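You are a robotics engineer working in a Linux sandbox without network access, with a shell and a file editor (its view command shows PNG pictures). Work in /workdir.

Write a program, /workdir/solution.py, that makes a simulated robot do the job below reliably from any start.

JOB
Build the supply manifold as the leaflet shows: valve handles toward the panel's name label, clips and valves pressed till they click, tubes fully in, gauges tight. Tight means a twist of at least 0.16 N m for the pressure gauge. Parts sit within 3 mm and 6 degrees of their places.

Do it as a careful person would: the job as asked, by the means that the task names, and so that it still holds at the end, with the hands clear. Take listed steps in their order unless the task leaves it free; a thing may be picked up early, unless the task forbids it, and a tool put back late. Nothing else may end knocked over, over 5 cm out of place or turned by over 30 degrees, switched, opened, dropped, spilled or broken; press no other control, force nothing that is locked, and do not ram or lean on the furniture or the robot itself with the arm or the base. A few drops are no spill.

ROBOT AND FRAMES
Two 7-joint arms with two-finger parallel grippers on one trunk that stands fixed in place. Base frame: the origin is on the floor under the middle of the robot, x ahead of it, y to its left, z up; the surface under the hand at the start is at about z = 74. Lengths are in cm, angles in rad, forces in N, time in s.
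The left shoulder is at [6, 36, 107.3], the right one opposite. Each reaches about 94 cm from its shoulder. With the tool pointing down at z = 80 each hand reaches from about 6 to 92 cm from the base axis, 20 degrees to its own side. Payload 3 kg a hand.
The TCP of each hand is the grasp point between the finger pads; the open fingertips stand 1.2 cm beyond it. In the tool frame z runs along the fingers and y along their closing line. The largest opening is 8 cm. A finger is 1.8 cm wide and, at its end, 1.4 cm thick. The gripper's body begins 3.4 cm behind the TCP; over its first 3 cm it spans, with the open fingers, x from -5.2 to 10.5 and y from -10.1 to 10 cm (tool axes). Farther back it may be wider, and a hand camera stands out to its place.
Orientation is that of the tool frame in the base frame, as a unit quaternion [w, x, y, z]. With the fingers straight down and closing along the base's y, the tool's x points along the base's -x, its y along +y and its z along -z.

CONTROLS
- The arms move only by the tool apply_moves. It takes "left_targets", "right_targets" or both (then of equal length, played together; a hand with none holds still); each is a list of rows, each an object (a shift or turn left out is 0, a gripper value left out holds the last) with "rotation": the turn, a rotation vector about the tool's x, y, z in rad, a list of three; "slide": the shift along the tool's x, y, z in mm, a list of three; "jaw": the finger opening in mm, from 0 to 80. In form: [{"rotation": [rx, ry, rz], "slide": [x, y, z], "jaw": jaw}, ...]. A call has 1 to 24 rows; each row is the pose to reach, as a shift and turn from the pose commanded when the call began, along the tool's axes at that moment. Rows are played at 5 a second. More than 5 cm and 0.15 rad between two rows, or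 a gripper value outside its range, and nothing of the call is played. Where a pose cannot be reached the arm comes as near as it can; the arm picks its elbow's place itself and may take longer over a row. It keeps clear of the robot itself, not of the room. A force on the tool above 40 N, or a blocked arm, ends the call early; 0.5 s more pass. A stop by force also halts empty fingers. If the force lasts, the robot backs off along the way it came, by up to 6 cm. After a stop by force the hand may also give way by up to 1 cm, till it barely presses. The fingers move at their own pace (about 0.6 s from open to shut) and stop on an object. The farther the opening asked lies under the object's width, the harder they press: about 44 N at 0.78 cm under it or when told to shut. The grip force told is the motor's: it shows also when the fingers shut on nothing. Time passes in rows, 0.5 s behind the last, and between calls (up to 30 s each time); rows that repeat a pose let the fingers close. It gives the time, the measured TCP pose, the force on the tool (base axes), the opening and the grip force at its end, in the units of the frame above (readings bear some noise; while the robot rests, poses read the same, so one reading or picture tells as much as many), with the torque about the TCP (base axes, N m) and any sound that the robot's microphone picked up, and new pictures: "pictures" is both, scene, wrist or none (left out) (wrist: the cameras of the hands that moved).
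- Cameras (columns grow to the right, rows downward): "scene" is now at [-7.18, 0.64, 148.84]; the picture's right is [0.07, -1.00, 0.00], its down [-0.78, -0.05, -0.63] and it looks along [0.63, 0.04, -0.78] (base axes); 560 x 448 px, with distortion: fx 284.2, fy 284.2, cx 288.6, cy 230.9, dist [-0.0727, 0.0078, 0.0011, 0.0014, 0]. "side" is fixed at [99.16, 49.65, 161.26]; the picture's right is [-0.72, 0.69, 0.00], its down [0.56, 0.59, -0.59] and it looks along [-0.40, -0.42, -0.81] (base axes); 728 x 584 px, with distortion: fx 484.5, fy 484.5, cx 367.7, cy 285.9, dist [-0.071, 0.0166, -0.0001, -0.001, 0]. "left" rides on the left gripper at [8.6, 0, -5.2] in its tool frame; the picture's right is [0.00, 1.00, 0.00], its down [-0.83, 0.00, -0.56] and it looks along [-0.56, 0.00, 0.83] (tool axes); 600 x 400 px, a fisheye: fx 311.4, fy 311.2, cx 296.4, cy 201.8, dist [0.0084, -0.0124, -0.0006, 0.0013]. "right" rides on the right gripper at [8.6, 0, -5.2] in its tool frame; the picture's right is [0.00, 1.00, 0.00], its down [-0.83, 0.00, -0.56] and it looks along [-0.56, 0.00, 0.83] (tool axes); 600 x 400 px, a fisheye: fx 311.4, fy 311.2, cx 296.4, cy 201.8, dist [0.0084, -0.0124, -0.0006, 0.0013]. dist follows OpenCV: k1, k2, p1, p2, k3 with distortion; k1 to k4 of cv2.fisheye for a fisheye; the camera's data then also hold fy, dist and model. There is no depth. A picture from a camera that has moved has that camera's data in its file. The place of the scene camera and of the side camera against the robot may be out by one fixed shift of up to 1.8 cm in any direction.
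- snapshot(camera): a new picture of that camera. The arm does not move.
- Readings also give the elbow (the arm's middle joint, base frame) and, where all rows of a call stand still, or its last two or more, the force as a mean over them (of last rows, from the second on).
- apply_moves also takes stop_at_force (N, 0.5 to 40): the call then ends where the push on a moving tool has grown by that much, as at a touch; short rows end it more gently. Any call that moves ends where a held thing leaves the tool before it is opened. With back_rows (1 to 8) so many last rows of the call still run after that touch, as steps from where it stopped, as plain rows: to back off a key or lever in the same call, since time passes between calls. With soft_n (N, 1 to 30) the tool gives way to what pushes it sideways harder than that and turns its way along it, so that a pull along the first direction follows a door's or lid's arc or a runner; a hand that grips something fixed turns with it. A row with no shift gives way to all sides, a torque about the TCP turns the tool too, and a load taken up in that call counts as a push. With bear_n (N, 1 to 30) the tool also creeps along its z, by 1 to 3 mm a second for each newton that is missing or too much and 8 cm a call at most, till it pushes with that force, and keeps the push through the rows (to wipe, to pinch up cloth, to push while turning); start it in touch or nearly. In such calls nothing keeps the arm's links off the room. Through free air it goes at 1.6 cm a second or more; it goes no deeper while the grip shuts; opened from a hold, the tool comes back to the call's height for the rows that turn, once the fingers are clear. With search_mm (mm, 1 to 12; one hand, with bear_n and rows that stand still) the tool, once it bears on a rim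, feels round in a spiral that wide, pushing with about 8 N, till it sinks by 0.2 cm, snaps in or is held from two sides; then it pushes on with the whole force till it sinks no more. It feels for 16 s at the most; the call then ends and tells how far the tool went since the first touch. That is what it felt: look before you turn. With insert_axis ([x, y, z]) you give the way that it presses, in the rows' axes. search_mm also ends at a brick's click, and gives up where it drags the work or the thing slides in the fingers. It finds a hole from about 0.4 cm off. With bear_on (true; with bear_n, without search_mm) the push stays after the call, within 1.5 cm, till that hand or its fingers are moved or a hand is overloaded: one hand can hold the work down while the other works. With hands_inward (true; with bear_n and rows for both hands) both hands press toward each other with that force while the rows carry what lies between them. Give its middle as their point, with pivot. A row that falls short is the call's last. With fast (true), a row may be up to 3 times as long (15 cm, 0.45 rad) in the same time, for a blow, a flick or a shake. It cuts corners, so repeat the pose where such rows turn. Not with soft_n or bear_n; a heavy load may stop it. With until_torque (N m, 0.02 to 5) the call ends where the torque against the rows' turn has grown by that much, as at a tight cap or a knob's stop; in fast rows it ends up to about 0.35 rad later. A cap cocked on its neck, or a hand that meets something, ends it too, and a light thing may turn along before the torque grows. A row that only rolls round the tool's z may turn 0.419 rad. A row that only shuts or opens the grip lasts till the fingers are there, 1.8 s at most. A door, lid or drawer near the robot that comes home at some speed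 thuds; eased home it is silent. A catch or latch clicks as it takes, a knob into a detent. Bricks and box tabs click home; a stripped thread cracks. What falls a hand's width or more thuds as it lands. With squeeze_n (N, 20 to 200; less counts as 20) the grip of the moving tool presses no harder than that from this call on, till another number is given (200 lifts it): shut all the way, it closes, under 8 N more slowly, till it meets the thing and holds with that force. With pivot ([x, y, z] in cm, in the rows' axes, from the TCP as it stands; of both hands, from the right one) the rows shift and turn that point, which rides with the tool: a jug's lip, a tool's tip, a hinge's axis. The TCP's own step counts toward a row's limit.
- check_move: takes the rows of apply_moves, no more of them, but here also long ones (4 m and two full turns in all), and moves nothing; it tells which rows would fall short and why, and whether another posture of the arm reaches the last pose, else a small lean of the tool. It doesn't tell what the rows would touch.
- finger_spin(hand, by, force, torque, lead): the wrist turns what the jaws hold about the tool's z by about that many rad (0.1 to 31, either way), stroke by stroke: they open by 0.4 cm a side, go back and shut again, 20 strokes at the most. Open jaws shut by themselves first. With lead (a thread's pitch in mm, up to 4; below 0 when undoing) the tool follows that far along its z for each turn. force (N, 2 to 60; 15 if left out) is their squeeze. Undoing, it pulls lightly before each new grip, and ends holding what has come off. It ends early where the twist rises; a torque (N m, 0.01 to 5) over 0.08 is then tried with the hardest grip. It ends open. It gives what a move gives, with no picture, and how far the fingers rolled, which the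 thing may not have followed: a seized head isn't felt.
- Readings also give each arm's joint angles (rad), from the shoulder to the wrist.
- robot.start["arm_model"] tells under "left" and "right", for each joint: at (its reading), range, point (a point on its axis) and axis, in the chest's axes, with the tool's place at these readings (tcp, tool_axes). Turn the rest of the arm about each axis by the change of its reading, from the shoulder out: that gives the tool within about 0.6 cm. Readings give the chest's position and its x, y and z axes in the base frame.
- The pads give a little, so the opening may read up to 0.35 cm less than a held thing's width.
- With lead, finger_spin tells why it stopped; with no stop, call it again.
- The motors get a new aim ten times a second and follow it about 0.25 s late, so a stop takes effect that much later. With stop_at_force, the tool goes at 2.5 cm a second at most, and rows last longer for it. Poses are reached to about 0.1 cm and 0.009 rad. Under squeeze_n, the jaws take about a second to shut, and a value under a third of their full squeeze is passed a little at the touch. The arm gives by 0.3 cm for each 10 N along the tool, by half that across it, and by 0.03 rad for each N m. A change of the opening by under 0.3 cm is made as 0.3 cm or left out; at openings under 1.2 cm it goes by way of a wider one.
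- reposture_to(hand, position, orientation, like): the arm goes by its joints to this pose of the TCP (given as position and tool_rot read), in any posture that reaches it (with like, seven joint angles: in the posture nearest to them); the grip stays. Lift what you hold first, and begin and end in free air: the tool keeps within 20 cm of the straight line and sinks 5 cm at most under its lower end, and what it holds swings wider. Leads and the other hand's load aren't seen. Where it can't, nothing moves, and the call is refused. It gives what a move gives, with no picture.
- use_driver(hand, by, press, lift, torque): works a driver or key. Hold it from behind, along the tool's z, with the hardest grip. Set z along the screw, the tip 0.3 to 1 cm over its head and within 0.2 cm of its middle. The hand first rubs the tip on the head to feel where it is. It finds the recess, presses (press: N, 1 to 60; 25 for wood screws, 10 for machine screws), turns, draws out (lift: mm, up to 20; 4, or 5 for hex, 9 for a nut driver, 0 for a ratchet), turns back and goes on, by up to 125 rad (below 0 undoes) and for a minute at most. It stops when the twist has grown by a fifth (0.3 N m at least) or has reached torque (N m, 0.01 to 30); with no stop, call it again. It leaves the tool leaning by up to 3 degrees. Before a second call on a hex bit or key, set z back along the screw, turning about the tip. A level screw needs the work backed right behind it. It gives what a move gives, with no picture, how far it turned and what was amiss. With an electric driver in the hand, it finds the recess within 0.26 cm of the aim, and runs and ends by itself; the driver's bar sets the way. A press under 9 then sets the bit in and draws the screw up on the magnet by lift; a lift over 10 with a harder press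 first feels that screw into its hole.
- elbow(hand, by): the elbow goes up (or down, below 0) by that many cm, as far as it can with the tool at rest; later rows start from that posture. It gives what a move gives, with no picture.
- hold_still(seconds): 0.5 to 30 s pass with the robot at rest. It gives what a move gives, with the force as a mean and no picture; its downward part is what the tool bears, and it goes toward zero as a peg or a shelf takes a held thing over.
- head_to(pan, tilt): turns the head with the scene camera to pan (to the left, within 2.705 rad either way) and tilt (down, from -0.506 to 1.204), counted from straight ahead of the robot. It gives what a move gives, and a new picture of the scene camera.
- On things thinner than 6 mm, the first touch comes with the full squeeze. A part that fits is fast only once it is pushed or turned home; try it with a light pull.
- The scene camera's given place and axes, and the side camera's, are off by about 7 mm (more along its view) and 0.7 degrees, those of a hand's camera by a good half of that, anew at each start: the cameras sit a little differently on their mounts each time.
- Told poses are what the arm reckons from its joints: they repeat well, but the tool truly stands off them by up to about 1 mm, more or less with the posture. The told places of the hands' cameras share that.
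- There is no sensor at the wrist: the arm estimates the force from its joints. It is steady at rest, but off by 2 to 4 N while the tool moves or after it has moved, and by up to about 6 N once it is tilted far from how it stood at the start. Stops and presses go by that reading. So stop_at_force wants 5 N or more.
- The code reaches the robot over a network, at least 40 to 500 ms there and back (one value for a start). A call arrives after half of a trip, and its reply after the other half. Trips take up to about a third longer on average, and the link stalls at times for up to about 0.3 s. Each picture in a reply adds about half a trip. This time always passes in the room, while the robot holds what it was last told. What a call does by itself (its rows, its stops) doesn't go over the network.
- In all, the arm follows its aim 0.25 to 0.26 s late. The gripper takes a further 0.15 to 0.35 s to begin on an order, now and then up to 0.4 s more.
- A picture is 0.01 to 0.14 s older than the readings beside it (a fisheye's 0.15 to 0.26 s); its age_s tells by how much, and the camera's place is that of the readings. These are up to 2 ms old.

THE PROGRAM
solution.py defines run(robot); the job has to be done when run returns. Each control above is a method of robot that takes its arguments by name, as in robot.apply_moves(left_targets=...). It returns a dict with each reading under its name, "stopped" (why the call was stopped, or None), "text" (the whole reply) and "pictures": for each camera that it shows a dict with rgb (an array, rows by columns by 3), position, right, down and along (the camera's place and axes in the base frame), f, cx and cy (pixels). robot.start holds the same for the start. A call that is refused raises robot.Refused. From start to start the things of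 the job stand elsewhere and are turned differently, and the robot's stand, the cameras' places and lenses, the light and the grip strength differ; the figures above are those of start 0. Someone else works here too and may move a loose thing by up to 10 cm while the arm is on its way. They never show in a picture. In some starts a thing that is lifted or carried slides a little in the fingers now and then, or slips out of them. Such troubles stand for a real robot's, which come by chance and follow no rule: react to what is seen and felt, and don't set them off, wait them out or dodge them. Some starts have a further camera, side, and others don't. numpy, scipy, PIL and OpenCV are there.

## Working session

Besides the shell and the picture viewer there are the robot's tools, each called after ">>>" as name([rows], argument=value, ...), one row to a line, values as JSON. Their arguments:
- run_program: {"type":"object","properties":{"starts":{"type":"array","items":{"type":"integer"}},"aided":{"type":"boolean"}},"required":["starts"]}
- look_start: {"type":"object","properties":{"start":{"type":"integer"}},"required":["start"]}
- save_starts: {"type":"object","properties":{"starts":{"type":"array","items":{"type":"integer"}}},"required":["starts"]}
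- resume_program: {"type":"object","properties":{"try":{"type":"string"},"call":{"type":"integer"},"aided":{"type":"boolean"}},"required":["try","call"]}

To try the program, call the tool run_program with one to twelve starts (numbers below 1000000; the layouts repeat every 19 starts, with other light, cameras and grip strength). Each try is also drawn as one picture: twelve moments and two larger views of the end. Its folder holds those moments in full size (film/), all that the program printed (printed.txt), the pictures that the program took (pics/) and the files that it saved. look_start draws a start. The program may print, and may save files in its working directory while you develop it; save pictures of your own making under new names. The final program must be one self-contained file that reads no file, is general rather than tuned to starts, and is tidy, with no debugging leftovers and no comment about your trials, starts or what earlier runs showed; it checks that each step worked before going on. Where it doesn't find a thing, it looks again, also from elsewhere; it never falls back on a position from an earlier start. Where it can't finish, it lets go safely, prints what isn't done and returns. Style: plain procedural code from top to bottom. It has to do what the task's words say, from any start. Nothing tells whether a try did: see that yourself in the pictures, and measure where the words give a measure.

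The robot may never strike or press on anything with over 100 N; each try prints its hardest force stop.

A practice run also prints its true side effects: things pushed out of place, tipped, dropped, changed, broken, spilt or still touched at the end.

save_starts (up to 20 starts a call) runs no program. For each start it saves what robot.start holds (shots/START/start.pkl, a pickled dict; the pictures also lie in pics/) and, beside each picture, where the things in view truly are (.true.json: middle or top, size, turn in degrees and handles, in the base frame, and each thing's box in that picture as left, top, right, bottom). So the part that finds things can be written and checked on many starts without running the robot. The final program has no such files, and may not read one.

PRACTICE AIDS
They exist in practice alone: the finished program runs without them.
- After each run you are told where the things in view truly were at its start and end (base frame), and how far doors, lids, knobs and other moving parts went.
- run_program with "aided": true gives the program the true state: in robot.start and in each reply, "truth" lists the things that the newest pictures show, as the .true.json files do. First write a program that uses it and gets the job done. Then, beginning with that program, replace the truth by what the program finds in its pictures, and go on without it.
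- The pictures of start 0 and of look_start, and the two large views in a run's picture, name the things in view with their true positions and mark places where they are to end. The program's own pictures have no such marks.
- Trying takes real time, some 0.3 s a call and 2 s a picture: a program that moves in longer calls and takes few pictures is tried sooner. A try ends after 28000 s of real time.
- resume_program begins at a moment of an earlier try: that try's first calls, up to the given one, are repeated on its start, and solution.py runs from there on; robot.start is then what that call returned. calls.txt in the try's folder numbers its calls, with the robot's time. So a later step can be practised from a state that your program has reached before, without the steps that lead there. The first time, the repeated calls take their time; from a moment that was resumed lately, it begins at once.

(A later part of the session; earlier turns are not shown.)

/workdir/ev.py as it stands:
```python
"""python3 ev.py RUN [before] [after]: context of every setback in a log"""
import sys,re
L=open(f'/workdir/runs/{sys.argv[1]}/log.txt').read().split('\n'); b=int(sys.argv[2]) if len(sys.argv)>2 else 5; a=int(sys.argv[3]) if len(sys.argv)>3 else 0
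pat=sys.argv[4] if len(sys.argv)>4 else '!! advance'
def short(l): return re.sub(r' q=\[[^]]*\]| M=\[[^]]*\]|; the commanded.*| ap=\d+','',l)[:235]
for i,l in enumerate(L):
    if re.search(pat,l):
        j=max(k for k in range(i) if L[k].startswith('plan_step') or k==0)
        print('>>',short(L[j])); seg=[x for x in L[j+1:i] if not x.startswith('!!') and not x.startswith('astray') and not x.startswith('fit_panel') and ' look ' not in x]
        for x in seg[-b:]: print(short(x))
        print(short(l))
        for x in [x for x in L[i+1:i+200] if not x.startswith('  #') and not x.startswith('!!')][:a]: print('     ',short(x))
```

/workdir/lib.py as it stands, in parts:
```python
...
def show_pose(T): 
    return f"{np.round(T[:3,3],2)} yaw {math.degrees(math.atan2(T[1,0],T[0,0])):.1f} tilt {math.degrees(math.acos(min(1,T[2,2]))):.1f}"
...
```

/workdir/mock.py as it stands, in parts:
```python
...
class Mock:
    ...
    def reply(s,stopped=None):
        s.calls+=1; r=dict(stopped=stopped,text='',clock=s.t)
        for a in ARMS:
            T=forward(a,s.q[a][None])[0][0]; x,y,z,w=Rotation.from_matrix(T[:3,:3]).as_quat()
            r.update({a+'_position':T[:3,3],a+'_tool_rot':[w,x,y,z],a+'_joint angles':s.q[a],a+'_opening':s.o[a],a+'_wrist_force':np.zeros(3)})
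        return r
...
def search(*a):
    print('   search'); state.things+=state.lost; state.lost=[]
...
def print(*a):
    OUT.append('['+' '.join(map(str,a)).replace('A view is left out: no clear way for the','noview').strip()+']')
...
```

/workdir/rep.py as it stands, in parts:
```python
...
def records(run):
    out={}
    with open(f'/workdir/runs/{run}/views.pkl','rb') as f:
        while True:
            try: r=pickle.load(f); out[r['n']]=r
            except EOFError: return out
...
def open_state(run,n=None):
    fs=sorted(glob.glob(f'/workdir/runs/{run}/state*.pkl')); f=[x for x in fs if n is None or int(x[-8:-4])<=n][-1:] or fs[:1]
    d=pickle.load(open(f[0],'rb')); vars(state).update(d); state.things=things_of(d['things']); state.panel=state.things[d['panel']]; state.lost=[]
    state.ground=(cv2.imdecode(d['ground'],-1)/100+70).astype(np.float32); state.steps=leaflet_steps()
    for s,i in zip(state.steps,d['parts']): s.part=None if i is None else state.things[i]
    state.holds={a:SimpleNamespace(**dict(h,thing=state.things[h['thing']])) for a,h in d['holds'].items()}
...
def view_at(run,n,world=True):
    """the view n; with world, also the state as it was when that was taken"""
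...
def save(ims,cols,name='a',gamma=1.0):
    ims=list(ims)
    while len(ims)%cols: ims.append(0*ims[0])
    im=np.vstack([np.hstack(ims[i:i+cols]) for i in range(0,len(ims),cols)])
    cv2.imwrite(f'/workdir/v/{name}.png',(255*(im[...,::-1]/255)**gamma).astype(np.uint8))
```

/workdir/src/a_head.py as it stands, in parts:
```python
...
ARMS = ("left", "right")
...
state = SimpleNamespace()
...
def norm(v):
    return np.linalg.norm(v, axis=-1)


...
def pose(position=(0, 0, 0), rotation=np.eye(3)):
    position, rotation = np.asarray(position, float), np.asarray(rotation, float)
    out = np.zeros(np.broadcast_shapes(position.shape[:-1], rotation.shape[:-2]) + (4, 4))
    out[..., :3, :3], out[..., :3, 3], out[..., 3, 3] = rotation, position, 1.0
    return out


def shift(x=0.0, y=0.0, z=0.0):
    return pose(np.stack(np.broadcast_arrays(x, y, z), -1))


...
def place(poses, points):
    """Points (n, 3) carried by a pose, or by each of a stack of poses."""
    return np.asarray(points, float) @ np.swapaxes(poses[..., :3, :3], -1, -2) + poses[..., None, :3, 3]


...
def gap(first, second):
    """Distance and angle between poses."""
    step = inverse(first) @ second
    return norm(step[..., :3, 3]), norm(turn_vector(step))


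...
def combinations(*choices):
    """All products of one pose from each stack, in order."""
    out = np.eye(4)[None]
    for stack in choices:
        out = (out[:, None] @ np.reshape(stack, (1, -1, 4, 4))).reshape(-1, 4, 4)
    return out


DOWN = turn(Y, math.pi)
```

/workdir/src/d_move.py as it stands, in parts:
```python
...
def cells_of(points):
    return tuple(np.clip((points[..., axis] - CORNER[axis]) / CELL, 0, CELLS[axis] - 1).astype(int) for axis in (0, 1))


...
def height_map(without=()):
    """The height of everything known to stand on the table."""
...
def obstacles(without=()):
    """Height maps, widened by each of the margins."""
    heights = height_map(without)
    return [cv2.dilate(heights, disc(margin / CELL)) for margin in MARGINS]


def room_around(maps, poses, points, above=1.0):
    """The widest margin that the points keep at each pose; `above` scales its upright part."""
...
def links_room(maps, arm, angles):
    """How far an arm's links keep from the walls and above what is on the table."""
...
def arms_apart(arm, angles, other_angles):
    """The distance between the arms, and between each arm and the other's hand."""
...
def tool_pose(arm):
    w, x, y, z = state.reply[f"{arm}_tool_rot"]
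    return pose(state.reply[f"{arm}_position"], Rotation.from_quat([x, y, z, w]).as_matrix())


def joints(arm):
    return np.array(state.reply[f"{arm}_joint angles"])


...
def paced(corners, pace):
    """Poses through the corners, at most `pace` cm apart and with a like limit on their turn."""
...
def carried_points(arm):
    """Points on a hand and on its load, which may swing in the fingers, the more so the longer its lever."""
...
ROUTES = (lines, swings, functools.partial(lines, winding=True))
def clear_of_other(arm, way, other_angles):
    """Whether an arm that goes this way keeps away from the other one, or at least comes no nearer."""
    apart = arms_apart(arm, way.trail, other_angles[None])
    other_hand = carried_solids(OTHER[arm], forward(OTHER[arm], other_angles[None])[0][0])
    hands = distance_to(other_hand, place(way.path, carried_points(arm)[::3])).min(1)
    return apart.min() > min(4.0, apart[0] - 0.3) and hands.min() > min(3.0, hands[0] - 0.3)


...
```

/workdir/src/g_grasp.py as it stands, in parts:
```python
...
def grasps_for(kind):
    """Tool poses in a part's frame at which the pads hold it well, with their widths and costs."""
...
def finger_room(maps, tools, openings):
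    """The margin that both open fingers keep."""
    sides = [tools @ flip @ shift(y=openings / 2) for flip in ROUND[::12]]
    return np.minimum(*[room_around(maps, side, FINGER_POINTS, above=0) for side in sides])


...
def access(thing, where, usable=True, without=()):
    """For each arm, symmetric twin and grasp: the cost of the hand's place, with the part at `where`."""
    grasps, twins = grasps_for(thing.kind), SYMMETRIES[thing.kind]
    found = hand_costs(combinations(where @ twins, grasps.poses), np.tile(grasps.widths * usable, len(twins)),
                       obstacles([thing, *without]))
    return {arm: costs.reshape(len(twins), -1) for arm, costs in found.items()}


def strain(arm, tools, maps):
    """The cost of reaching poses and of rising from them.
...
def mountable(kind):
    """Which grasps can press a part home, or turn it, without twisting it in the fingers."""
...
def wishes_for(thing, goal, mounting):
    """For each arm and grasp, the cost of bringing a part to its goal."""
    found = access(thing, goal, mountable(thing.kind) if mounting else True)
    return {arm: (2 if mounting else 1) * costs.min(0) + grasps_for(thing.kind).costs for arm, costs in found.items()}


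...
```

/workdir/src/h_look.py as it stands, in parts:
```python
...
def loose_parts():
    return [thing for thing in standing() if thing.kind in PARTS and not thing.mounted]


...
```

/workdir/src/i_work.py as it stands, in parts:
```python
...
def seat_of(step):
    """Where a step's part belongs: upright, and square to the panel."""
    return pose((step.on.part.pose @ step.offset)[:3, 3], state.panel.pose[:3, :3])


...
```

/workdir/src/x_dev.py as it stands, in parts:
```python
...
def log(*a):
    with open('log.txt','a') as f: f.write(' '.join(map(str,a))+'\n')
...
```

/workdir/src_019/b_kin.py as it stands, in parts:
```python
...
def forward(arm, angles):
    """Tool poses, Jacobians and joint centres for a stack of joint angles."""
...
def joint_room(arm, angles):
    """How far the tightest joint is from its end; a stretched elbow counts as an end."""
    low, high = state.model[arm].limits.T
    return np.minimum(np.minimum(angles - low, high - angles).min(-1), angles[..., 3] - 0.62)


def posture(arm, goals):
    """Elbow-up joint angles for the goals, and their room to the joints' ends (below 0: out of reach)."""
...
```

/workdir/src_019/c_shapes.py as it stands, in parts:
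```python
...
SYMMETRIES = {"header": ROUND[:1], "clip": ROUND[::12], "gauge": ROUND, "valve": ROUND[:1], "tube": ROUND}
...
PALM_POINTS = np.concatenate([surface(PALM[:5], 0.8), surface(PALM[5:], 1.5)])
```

```bash
cd /workdir && export OMP_NUM_THREADS=1 OPENBLAS_NUM_THREADS=1 && python3 ev.py 020_start397 7 0 "!! advance: no clear" | cut -c1-330 | head -22; grep -n "^plan_step" runs/020_start397/log.txt | tail -2 | cut -c1-400;  grep "^handover" runs/020_start397/log.txt | tail -2; grep -B3 -m1 "!! advance: no clear" runs/020_start397/log.txt | cut -c1-300
```

```text
>> plan_step: 6.7s cost 9.1 valve at [33.49 36.56 76.04] r[109.3  -4.6  99.4] right w2.60 grasp [ 0.5   0.49 -1.9 ] r[ 100.8   41.8 -100.8] lean 24 way ('[-0.   0.   2.2] r[-68.9 166.3   0. ]', 2.9) mounting True goal [53.99  0.29 83.32] 
  #435 981.0 apply r 9r [ 1.  -0.1 39.8] 0.02 j-1 {'stop_at_force': 9} -> p=[31.81, 36.94, 76.97] F=[-0.3, -1.9, -1.1] o=3.51 g=0.2 | 
  #436 983.0 apply r 5r [0. 0. 0.] 0.0 j0.0  -> p=[31.8, 36.93, 76.97] F=[-0.07, -1.24, -0.87] o=2.54 g=44.2 | 
  #437 984.7 apply r 5r [0. 0. 0.] 0.0 j0.0  -> p=[31.8, 36.93, 76.97] F=[-0.04, -1.05, -0.71] o=2.54 g=43.6 | 
  #438 987.1 apply r 8r [  0.8  16.6 -36.4] 0.0 j-1 {'stop_at_force': 16.4} -> p=[31.82, 36.99, 80.99] F=[-1.0, -1.9, -2.1] o=2.54 g=43.8 | 
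fit_held: valve sup 0.70 moved in tool [ 0.17 -0.   -0.06] r[ 0.5 -0.3  0.4] now [33.48 36.48 80.38] r[109.6  -4.4  99.1] T[err [ 0.02 -0.07 -0.08] dyaw -3 tilt 91/90 z 80.1]
pick: DONE
handover right [43.99 10.96 92.96] r[ -70.   -70.1 -122.4] take [-0.   0.   2.2] r[-68.9 166.3   0. ] 2.598922581937206 2.737351
!! advance: no clear way for the right hand
>> plan_step: 6.7s cost 9.1 valve at [33.49 36.56 76.04] r[109.3  -4.6  99.4] right w2.60 grasp [ 0.5   0.49 -1.9 ] r[ 100.8   41.8 -100.8] lean 24 way ('[-0.   0.   2.2] r[-68.9 166.3   0. ]', 2.9) mounting True goal [53.99  0.29 83.32] 
  #438 987.1 apply r 8r [  0.8  16.6 -36.4] 0.0 j-1 {'stop_at_force': 16.4} -> p=[31.82, 36.99, 80.99] F=[-1.0, -1.9, -2.1] o=2.54 g=43.8 | 
fit_held: valve sup 0.70 moved in tool [ 0.17 -0.   -0.06] r[ 0.5 -0.3  0.4] now [33.48 36.48 80.38] r[109.6  -4.4  99.1] T[err [ 0.02 -0.07 -0.08] dyaw -3 tilt 91/90 z 80.1]
pick: DONE
handover right [43.99 10.96 92.96] r[ -70.   -70.1 -122.4] take [-0.   0.   2.2] r[-68.9 166.3   0. ] 2.598922581937206 2.737351
  #440 1000.3 apply r 5r [0. 0. 0.] 0.0 j0.0  -> p=[31.82, 36.98, 80.98] F=[-0.97, -1.75, -2.14] o=2.54 g=43.9 | 
== checkpoint 440
handover right [51.78 -7.73 93.19] r[-54.7 -65.6 -84.3] take [-0.   0.   2.2] r[-68.9 166.3   0. ] 2.598922581937206 2.737351
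!! advance: no clear way for the right hand
582:plan_step: 0.3s cost 1.1 gauge at [59.18 36.4  77.05] r[  -0.     0.  -116.1] left w4.16 grasp [-0.   0.   1.4] r[178.5 -23.5   0. ] lean 0 way None mounting True goal [45.24 -5.52 82.29] r[ -0.   -0.  -89.4]
676:plan_step: 6.7s cost 9.1 valve at [33.49 36.56 76.04] r[109.3  -4.6  99.4] right w2.60 grasp [ 0.5   0.49 -1.9 ] r[ 100.8   41.8 -100.8] lean 24 way ('[-0.   0.   2.2] r[-68.9 166.3   0. ]', 2.9) mounting True goal [53.99  0.29 83.32] r[ -0.   -0.  -89.4]
handover right [43.99 10.96 92.96] r[ -70.   -70.1 -122.4] take [-0.   0.   2.2] r[-68.9 166.3   0. ] 2.598922581937206 2.737351
handover right [51.78 -7.73 93.19] r[-54.7 -65.6 -84.3] take [-0.   0.   2.2] r[-68.9 166.3   0. ] 2.598922581937206 2.737351
!! travel: no clear way for the right hand
!! hand_over: no clear way for the right hand
!! bring_within_grasp: no clear way for the right hand
!! advance: no clear way for the right hand
```

```bash
cd /workdir && grep -v '^  #' runs/020_start395/log.txt | grep -v "^astray\|^fit_" | tail -42 | cut -c1-250 | head -30
```

```text
!! next_pick: found no gauge that can be taken
!! advance: found no gauge that can be taken
== checkpoint 444
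plan_step: 0.3s cost inf
search: lacking {}
!! next_pick: found no gauge that can be taken
!! advance: found no gauge that can be taken
== checkpoint 457
plan_step: 0.3s cost inf
search: lacking {}
!! next_pick: found no gauge that can be taken
!! advance: found no gauge that can be taken
== checkpoint 471
plan_step: 0.3s cost inf
search: lacking {}
!! next_pick: found no gauge that can be taken
!! advance: found no gauge that can be taken
== checkpoint 484
plan_step: 0.3s cost inf
search: lacking {}
!! next_pick: found no gauge that can be taken
!! advance: found no gauge that can be taken
== checkpoint 498
plan_step: 0.3s cost inf
search: lacking {}
!! next_pick: found no gauge that can be taken
!! advance: found no gauge that can be taken
== checkpoint 511
plan_step: 0.3s cost inf
search: lacking {}
```

```bash
cd /workdir && export OMP_NUM_THREADS=1 OPENBLAS_NUM_THREADS=1 && cat >> rep.py <<'E'
import re
def at_checkpoint(run,n):
    """the state at a checkpoint, with the arms as the log has them"""
    R=records(run); view_at(run,max(k for k in R if k<=n+1)); open_state(run,n); state.clicks=0
    for l in open(f'/workdir/runs/{run}/log.txt'):
        m=re.match(r'  #(\d+) [\d.]+ \w+ ([lr]) .* o=([\d.-]+) .* q=(\[.*?\])',l)
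        if m and int(m[1])<=n:
            arm={'l':'left','r':'right'}[m[2]]; q=np.array(eval(m[4])); T=forward(arm,q[None])[0][0]; T[:3,3]=eval(re.search(r'p=(\[.*?\])',l)[1])
            x,y,z,w=Rotation.from_matrix(T[:3,:3]).as_quat()
            state.reply.update({arm+'_opening':float(m[3]),arm+'_joint angles':q,arm+'_position':T[:3,3],arm+'_tool_rot':[w,x,y,z]})
E
cat > t32.py <<'E'
from rep import *
at_checkpoint('020_start395',444)
step=[s for s in state.steps if not s.part][0]; seat=seat_of(step); print('seat',show_pose(seat),'panel',show_pose(state.panel.pose))
c=[t for t in loose_parts() if t.kind=='gauge']; print([show_pose(t.pose) for t in c])
g=grasps_for('gauge'); ok=mountable('gauge'); print(ok.sum(), g.widths[ok])
T=combinations(seat@SYMMETRIES['gauge'],g.poses[ok]); maps=obstacles(c)
print('fing',np.unique(finger_room(maps,T,np.full(len(T),4.16+0.9)),return_counts=True),'palm',np.unique(room_around(maps,T,PALM_POINTS),return_counts=True))
for arm in ARMS:
    a,r=posture(arm,T); print(arm,r.max(),links_room(maps,arm,a).max(),np.isfinite(strain(arm,T,maps)).sum())
for t in state.things:
    if norm(t.pose[:2,3]-seat[:2,3])<16: print(t.kind,t.colour,t.mounted,show_pose(t.pose))
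print({k:v.min() for k,v in wishes_for(c[0],seat,True).items()},{k:v.min() for k,v in access(c[0],c[0].pose).items()})
for t in state.things:
    if norm(t.pose[:2,3]-c[0].pose[:2,3])<16: print(t.kind,t.colour,t.mounted,show_pose(t.pose))
print(state.left,state.front)
at_checkpoint('020_start397',440)
arm='right'; print(joints(arm),joints('left'),tool_pose('left')[:3,3], joint_room(arm,joints(arm)))
maps=obstacles()
for goal in (shift(52,-22,102)@DOWN,):
    angles,room=posture(arm,goal[None]); points=carried_points(arm)
    for route in ROUTES:
        ways=list(route(arm,goal,angles[0])); print(route,len(ways))
        for way in ways[:8]:
            fine, links = paced(way.path, 1.2), links_room(maps, arm, way.trail)
            aside = np.min([norm(fine[:, :2, 3] - end[:2, 3]) + gap(fine, end)[1] * 10 for end in way.path[[0, -1]]], 0)
            print(round(way.path[:,2,3].max()),links.min().round(1),links[0].round(1),np.nonzero(room_around(maps, fine, points) < np.minimum(aside - 0.2, 2))[0][:9],clear_of_other(arm,way,joints('left')),arms_apart(arm,way.trail,joints('left')[None]).round(1)[::4])
E
python3 t32.py
```

```text
seat [43.53 -8.64 82.26] yaw 174.9 tilt 0.0 panel [ 51.16 -13.14  74.05] yaw 174.9 tilt 0.0
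['[ 68.2  -26.25  76.07] yaw -163.2 tilt 89.7']
4 [4.15786266 4.15786266 4.15786266 4.15786266]
fing (array([2.]), array([96])) palm (array([2.]), array([96]))
left 0.9424052908278688 11.869526856898219 84
right 0.5195933806458637 11.869525727484685 84
panel None False [ 51.16 -13.14  74.05] yaw 174.9 tilt 0.0
header blue True [51.5  -9.35 78.33] yaw 174.9 tilt 0.0
header red True [ 50.67 -18.09  78.31] yaw 174.9 tilt 0.1
gauge None True [ 42.7  -17.37  82.23] yaw 174.9 tilt 0.0
clip None True [ 38.56 -17.03  80.39] yaw 174.9 tilt 0.0
clip None True [39.35 -8.27 80.39] yaw 174.9 tilt 0.0
{'left': 1.1023911019250017, 'right': 0.808353776243204} {'left': inf, 'right': inf}
leaflet None False [ 71.51 -10.83  74.33] yaw -1.1 tilt 29.8
tube blue False [ 55.94 -35.47  78.63] yaw 172.8 tilt 0.1
clip None True [ 62.87 -19.21  80.37] yaw 174.9 tilt 0.0
gauge None False [ 68.2  -26.25  76.07] yaw -163.2 tilt 89.7
64.0 31.0
[ 1.23  0.9  -0.    1.54 -0.08  0.27  1.74] [-0.06 -0.67  0.03  1.99  0.02  1.82 -0.03] [ 36.98  36.09 133.98] 0.33694
<function lines at 0x7fa92e0f2660> 21
102 12.8 12.8 [0 1 2 3] True [ 5.6  5.6  9.1 14.9 21.6 28.8 34.8 39.1 40.5]
102 12.8 12.8 [2 3 4 5] True [ 5.6  5.1  8.1 14.5 21.6 28.2 34.5 39.1 40.5]
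102 12.8 12.8 [0 1 2 3 4 5 6] True [ 5.6  5.6  9.1 14.3 20.6 24.4 31.1 38.2 40.3]
102 12.8 12.8 [2 3 4 5 6 7 8] True [ 5.6  5.1  8.2 14.  19.5 23.7 30.7 38.1 40.4]
102 12.8 12.8 [0 1 2] True [ 5.6  5.6  9.6 17.1 24.2 31.4 38.  40.  40.7]
102 12.8 12.8 [] False [ 5.6  3.6  7.4 14.4 21.7 27.4 34.1 39.1 40.6]
102 12.8 12.8 [] False [ 5.6  3.6  7.4 13.9 17.8 22.8 30.2 38.1 40.4]
102 12.8 12.8 [2 3 4] True [ 5.6  5.1  8.7 16.3 23.7 31.7 37.8 40.  40.8]
<function swings at 0x7fa92e0f2700> 64
102 12.8 12.8 [0 1 2 3 4 5 6 7] True [ 5.6  5.6  8.9 16.4 22.5 27.6 31.9 37.3 40.2 40.2]
106 12.8 12.8 [0 1 2 3 4 5 6] True [ 5.6  5.6  8.8 16.3 21.  25.8 30.3 36.  39.1 40.2]
102 12.8 12.8 [3 4 5 6] True [ 5.6  4.7  7.7 16.2 21.2 27.  31.7 37.3 40.2 40.2]
110 12.8 12.8 [0 1 2 3 4 5 6] True [ 5.6  5.6  8.6 16.3 19.6 24.1 28.8 34.8 38.2 40.2]
110 12.8 12.8 [0 1 2 3 4 5 6] True [ 5.6  5.6  8.7 16.4 20.  23.9 28.3 34.2 37.7 40.2]
106 12.8 12.8 [4 5 6] True [ 5.6  4.7  7.6 16.2 19.7 25.2 30.1 35.9 39.1 40.2]
102 12.8 12.8 [] False [ 5.6  3.3  7.2 15.8 19.9 26.3 31.4 37.2 40.2 40.2]
102 12.8 12.8 [0 1 2 3 4] False [ 5.6  3.2  7.2 13.8 18.7 24.9 30.7 37.  40.2 40.2]
functools.partial(<function lines at 0x7fa92e0f2660>, winding=True) 79
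102 12.8 12.8 [0 1 2 3] True [ 5.6  5.6 10.2 18.5 24.4 30.2 34.4 39.2 40.5]
102 12.8 12.8 [0 1 2 3] True [ 5.6  5.6 13.5 25.3 33.8 36.9 39.1 40.1 40.3]
102 12.8 12.8 [2 3 4 5] True [ 5.6  5.1 12.5 23.9 32.7 39.6 40.5 40.4 40.3]
104 12.8 12.8 [0 1 2 3 4 5] True [ 5.6  5.6  7.6 13.7 14.4 20.6 29.3 38.1 40.5]
102 12.8 12.8 [3 4 5 6 7] True [ 5.6  5.  11.  20.4 24.6 28.9 33.4 38.8 40.3]
102 12.8 12.8 [] False [ 5.6  3.3 12.1 23.3 30.8 34.7 37.8 39.9 40.4]
104 12.8 12.8 [0 1 2 3] True [ 5.6  5.6  6.1  9.1 15.2 21.5 29.8 38.1 40.5]
108 12.8 12.8 [2 3 4 5] True [ 5.6  5.3  9.  13.7 17.1 23.9 30.6 38.4 40.5]
```

```bash
cd /workdir && export OMP_NUM_THREADS=1 OPENBLAS_NUM_THREADS=1 && cat > t33.py <<'E'
from rep import *
at_checkpoint('020_start395',444)
c=[t for t in loose_parts() if t.kind=='gauge'][0]; print(np.round(c.pose,2),c.support)
g=grasps_for('gauge'); T=combinations(c.pose@SYMMETRIES['gauge'],g.poses); W=np.tile(g.widths,24); maps=obstacles([c])
ok=(T[:,2,2]<-0.62)&(np.abs(T[:,2,1])<0.55); T,W=T[ok],W[ok]
f=finger_room(maps,T,W+0.9); p=room_around(maps,T,PALM_POINTS)
print(len(T),np.unique(f,return_counts=True),np.unique(p,return_counts=True),((f>0)&(p>0)).sum())
h=height_map([c]); r,cc=cells_of(c.pose[:3,3]); sub=h[r-90:r+90,cc-90:cc+90]
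im=cv2.applyColorMap(np.uint8(np.clip((sub-74)*20,0,255)),cv2.COLORMAP_TURBO)[...,::-1].copy()
a,b=cells_of(place(c.pose,c.points)); im[a-r+90,b-cc+90]=255
im=cv2.resize(im[::-1,::-1],(600,600),interpolation=cv2.INTER_NEAREST)
R=records('020_start395'); ns=[n for n in R if 430<n<460]; 
v=view_at('020_start395',ns[-3]); save([np.vstack([cv2.resize(v.rgb[::-1,::-1],(900,600))]),np.pad(im,((0,0),(0,300),(0,0)))],2)
E
python3 t33.py; grep -n "gauge" runs/020_start395/log.txt | cut -c1-200 | head -24
```

```text
[[ -0.96   0.    -0.29  68.2 ]
 [ -0.29  -0.01   0.96 -26.25]
 [  0.     1.     0.01  76.07]
 [  0.     0.     0.     1.  ]] 0.5914180884685403
360 (array([0. , 0.1]), array([356,   4])) (array([0.]), array([360])) 0
86:   gauge None [ 64.91 -29.46  76.95] r[  -0.    -0.  -116.1] 0.87
87:   gauge None [63.31 19.03 76.99] r[ -0.1   0.1 -69.7] 0.81
479:plan_step: 0.6s cost 1.6 gauge at [ 64.89 -29.45  77.  ] r[  -0.    -0.  -116.1] right w4.16 grasp [0.  0.  1.8] r[ 127.3 -127.3    0. ] lean 0 way None mounting True goal [ 42.73 -17.46  82.27] r
493:fit_held: gauge sup 0.85 moved in tool [-0.06  0.02  0.1 ] r[0.  0.5 0. ] now [ 65.01 -29.48  80.94] r[  -0.6    0.7 -116.3] T?
521:plan_step: 0.4s cost 1.6 gauge at [63.32 18.95 77.06] r[ -0.   -0.  -69.7] left w4.16 grasp [ 0.  -0.   1.4] r[ -46.6 -173.9   -0. ] lean 0 way None mounting True goal [ 42.76 -17.42  82.28] r[  0
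533:fit_held: gauge sup 0.84 moved in tool [-0.09 -0.02  0.09] r[0.1 0.  0. ] now [63.29 18.98 80.99] r[  0.4   0.4 -69.7] T[err [-0.13  0.01  0.11] dyaw -82 tilt 1/0 z 81.1]
541:fit_held: gauge sup 0.81 moved in tool [-0.   -0.01 -0.02] r[-0.1  0.2  0. ] now [ 42.79 -17.46  86.22] r[ -0.3  -0.2 174.7] T[err [-0.07 -0.1   0.08] dyaw 159 tilt 0/1 z 86.3]
546:fit_held: gauge sup 0.81 moved in tool [ 0.02 -0.03 -0.02] r[-0.   0.2 -0. ] now [ 42.69 -17.36  83.8 ] r[  0.   -0.7 175.1] T[err [-0.06 -0.    0.1 ] dyaw 158 tilt 0/1 z 83.9]
551:fit_held: gauge sup 0.84 moved in tool [-0.01  0.05 -0.  ] r[ 0.  0. -0.] now [ 42.59 -17.46  83.81] r[  0.1  -0.7 175.1] T[err [-0.07 -0.1   0.09] dyaw 158 tilt 0/1 z 83.9]
555:fit_held: gauge sup 0.80 moved in tool [ 0.03 -0.01 -0.01] r[ 0.   0.2 -0. ] now [ 42.59 -17.4   82.79] r[  0.1  -0.5 175.1] T[err [-0.   -0.01  0.01] dyaw 158 tilt 0/1 z 82.8]
566:mount: DONE gauge off seat [0. 0. 0.] r[0. 0. 0.] in panel [8.05 4.97 8.18] r[0. 0. 0.] t=821.5
590:!! next_pick: found no gauge that can be taken
591:!! advance: found no gauge that can be taken
611:!! next_pick: found no gauge that can be taken
612:!! advance: found no gauge that can be taken
632:!! next_pick: found no gauge that can be taken
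633:!! advance: found no gauge that can be taken
654:!! next_pick: found no gauge that can be taken
655:!! advance: found no gauge that can be taken
675:!! next_pick: found no gauge that can be taken
676:!! advance: found no gauge that can be taken
697:!! next_pick: found no gauge that can be taken
698:!! advance: found no gauge that can be taken
718:!! next_pick: found no gauge that can be taken
```

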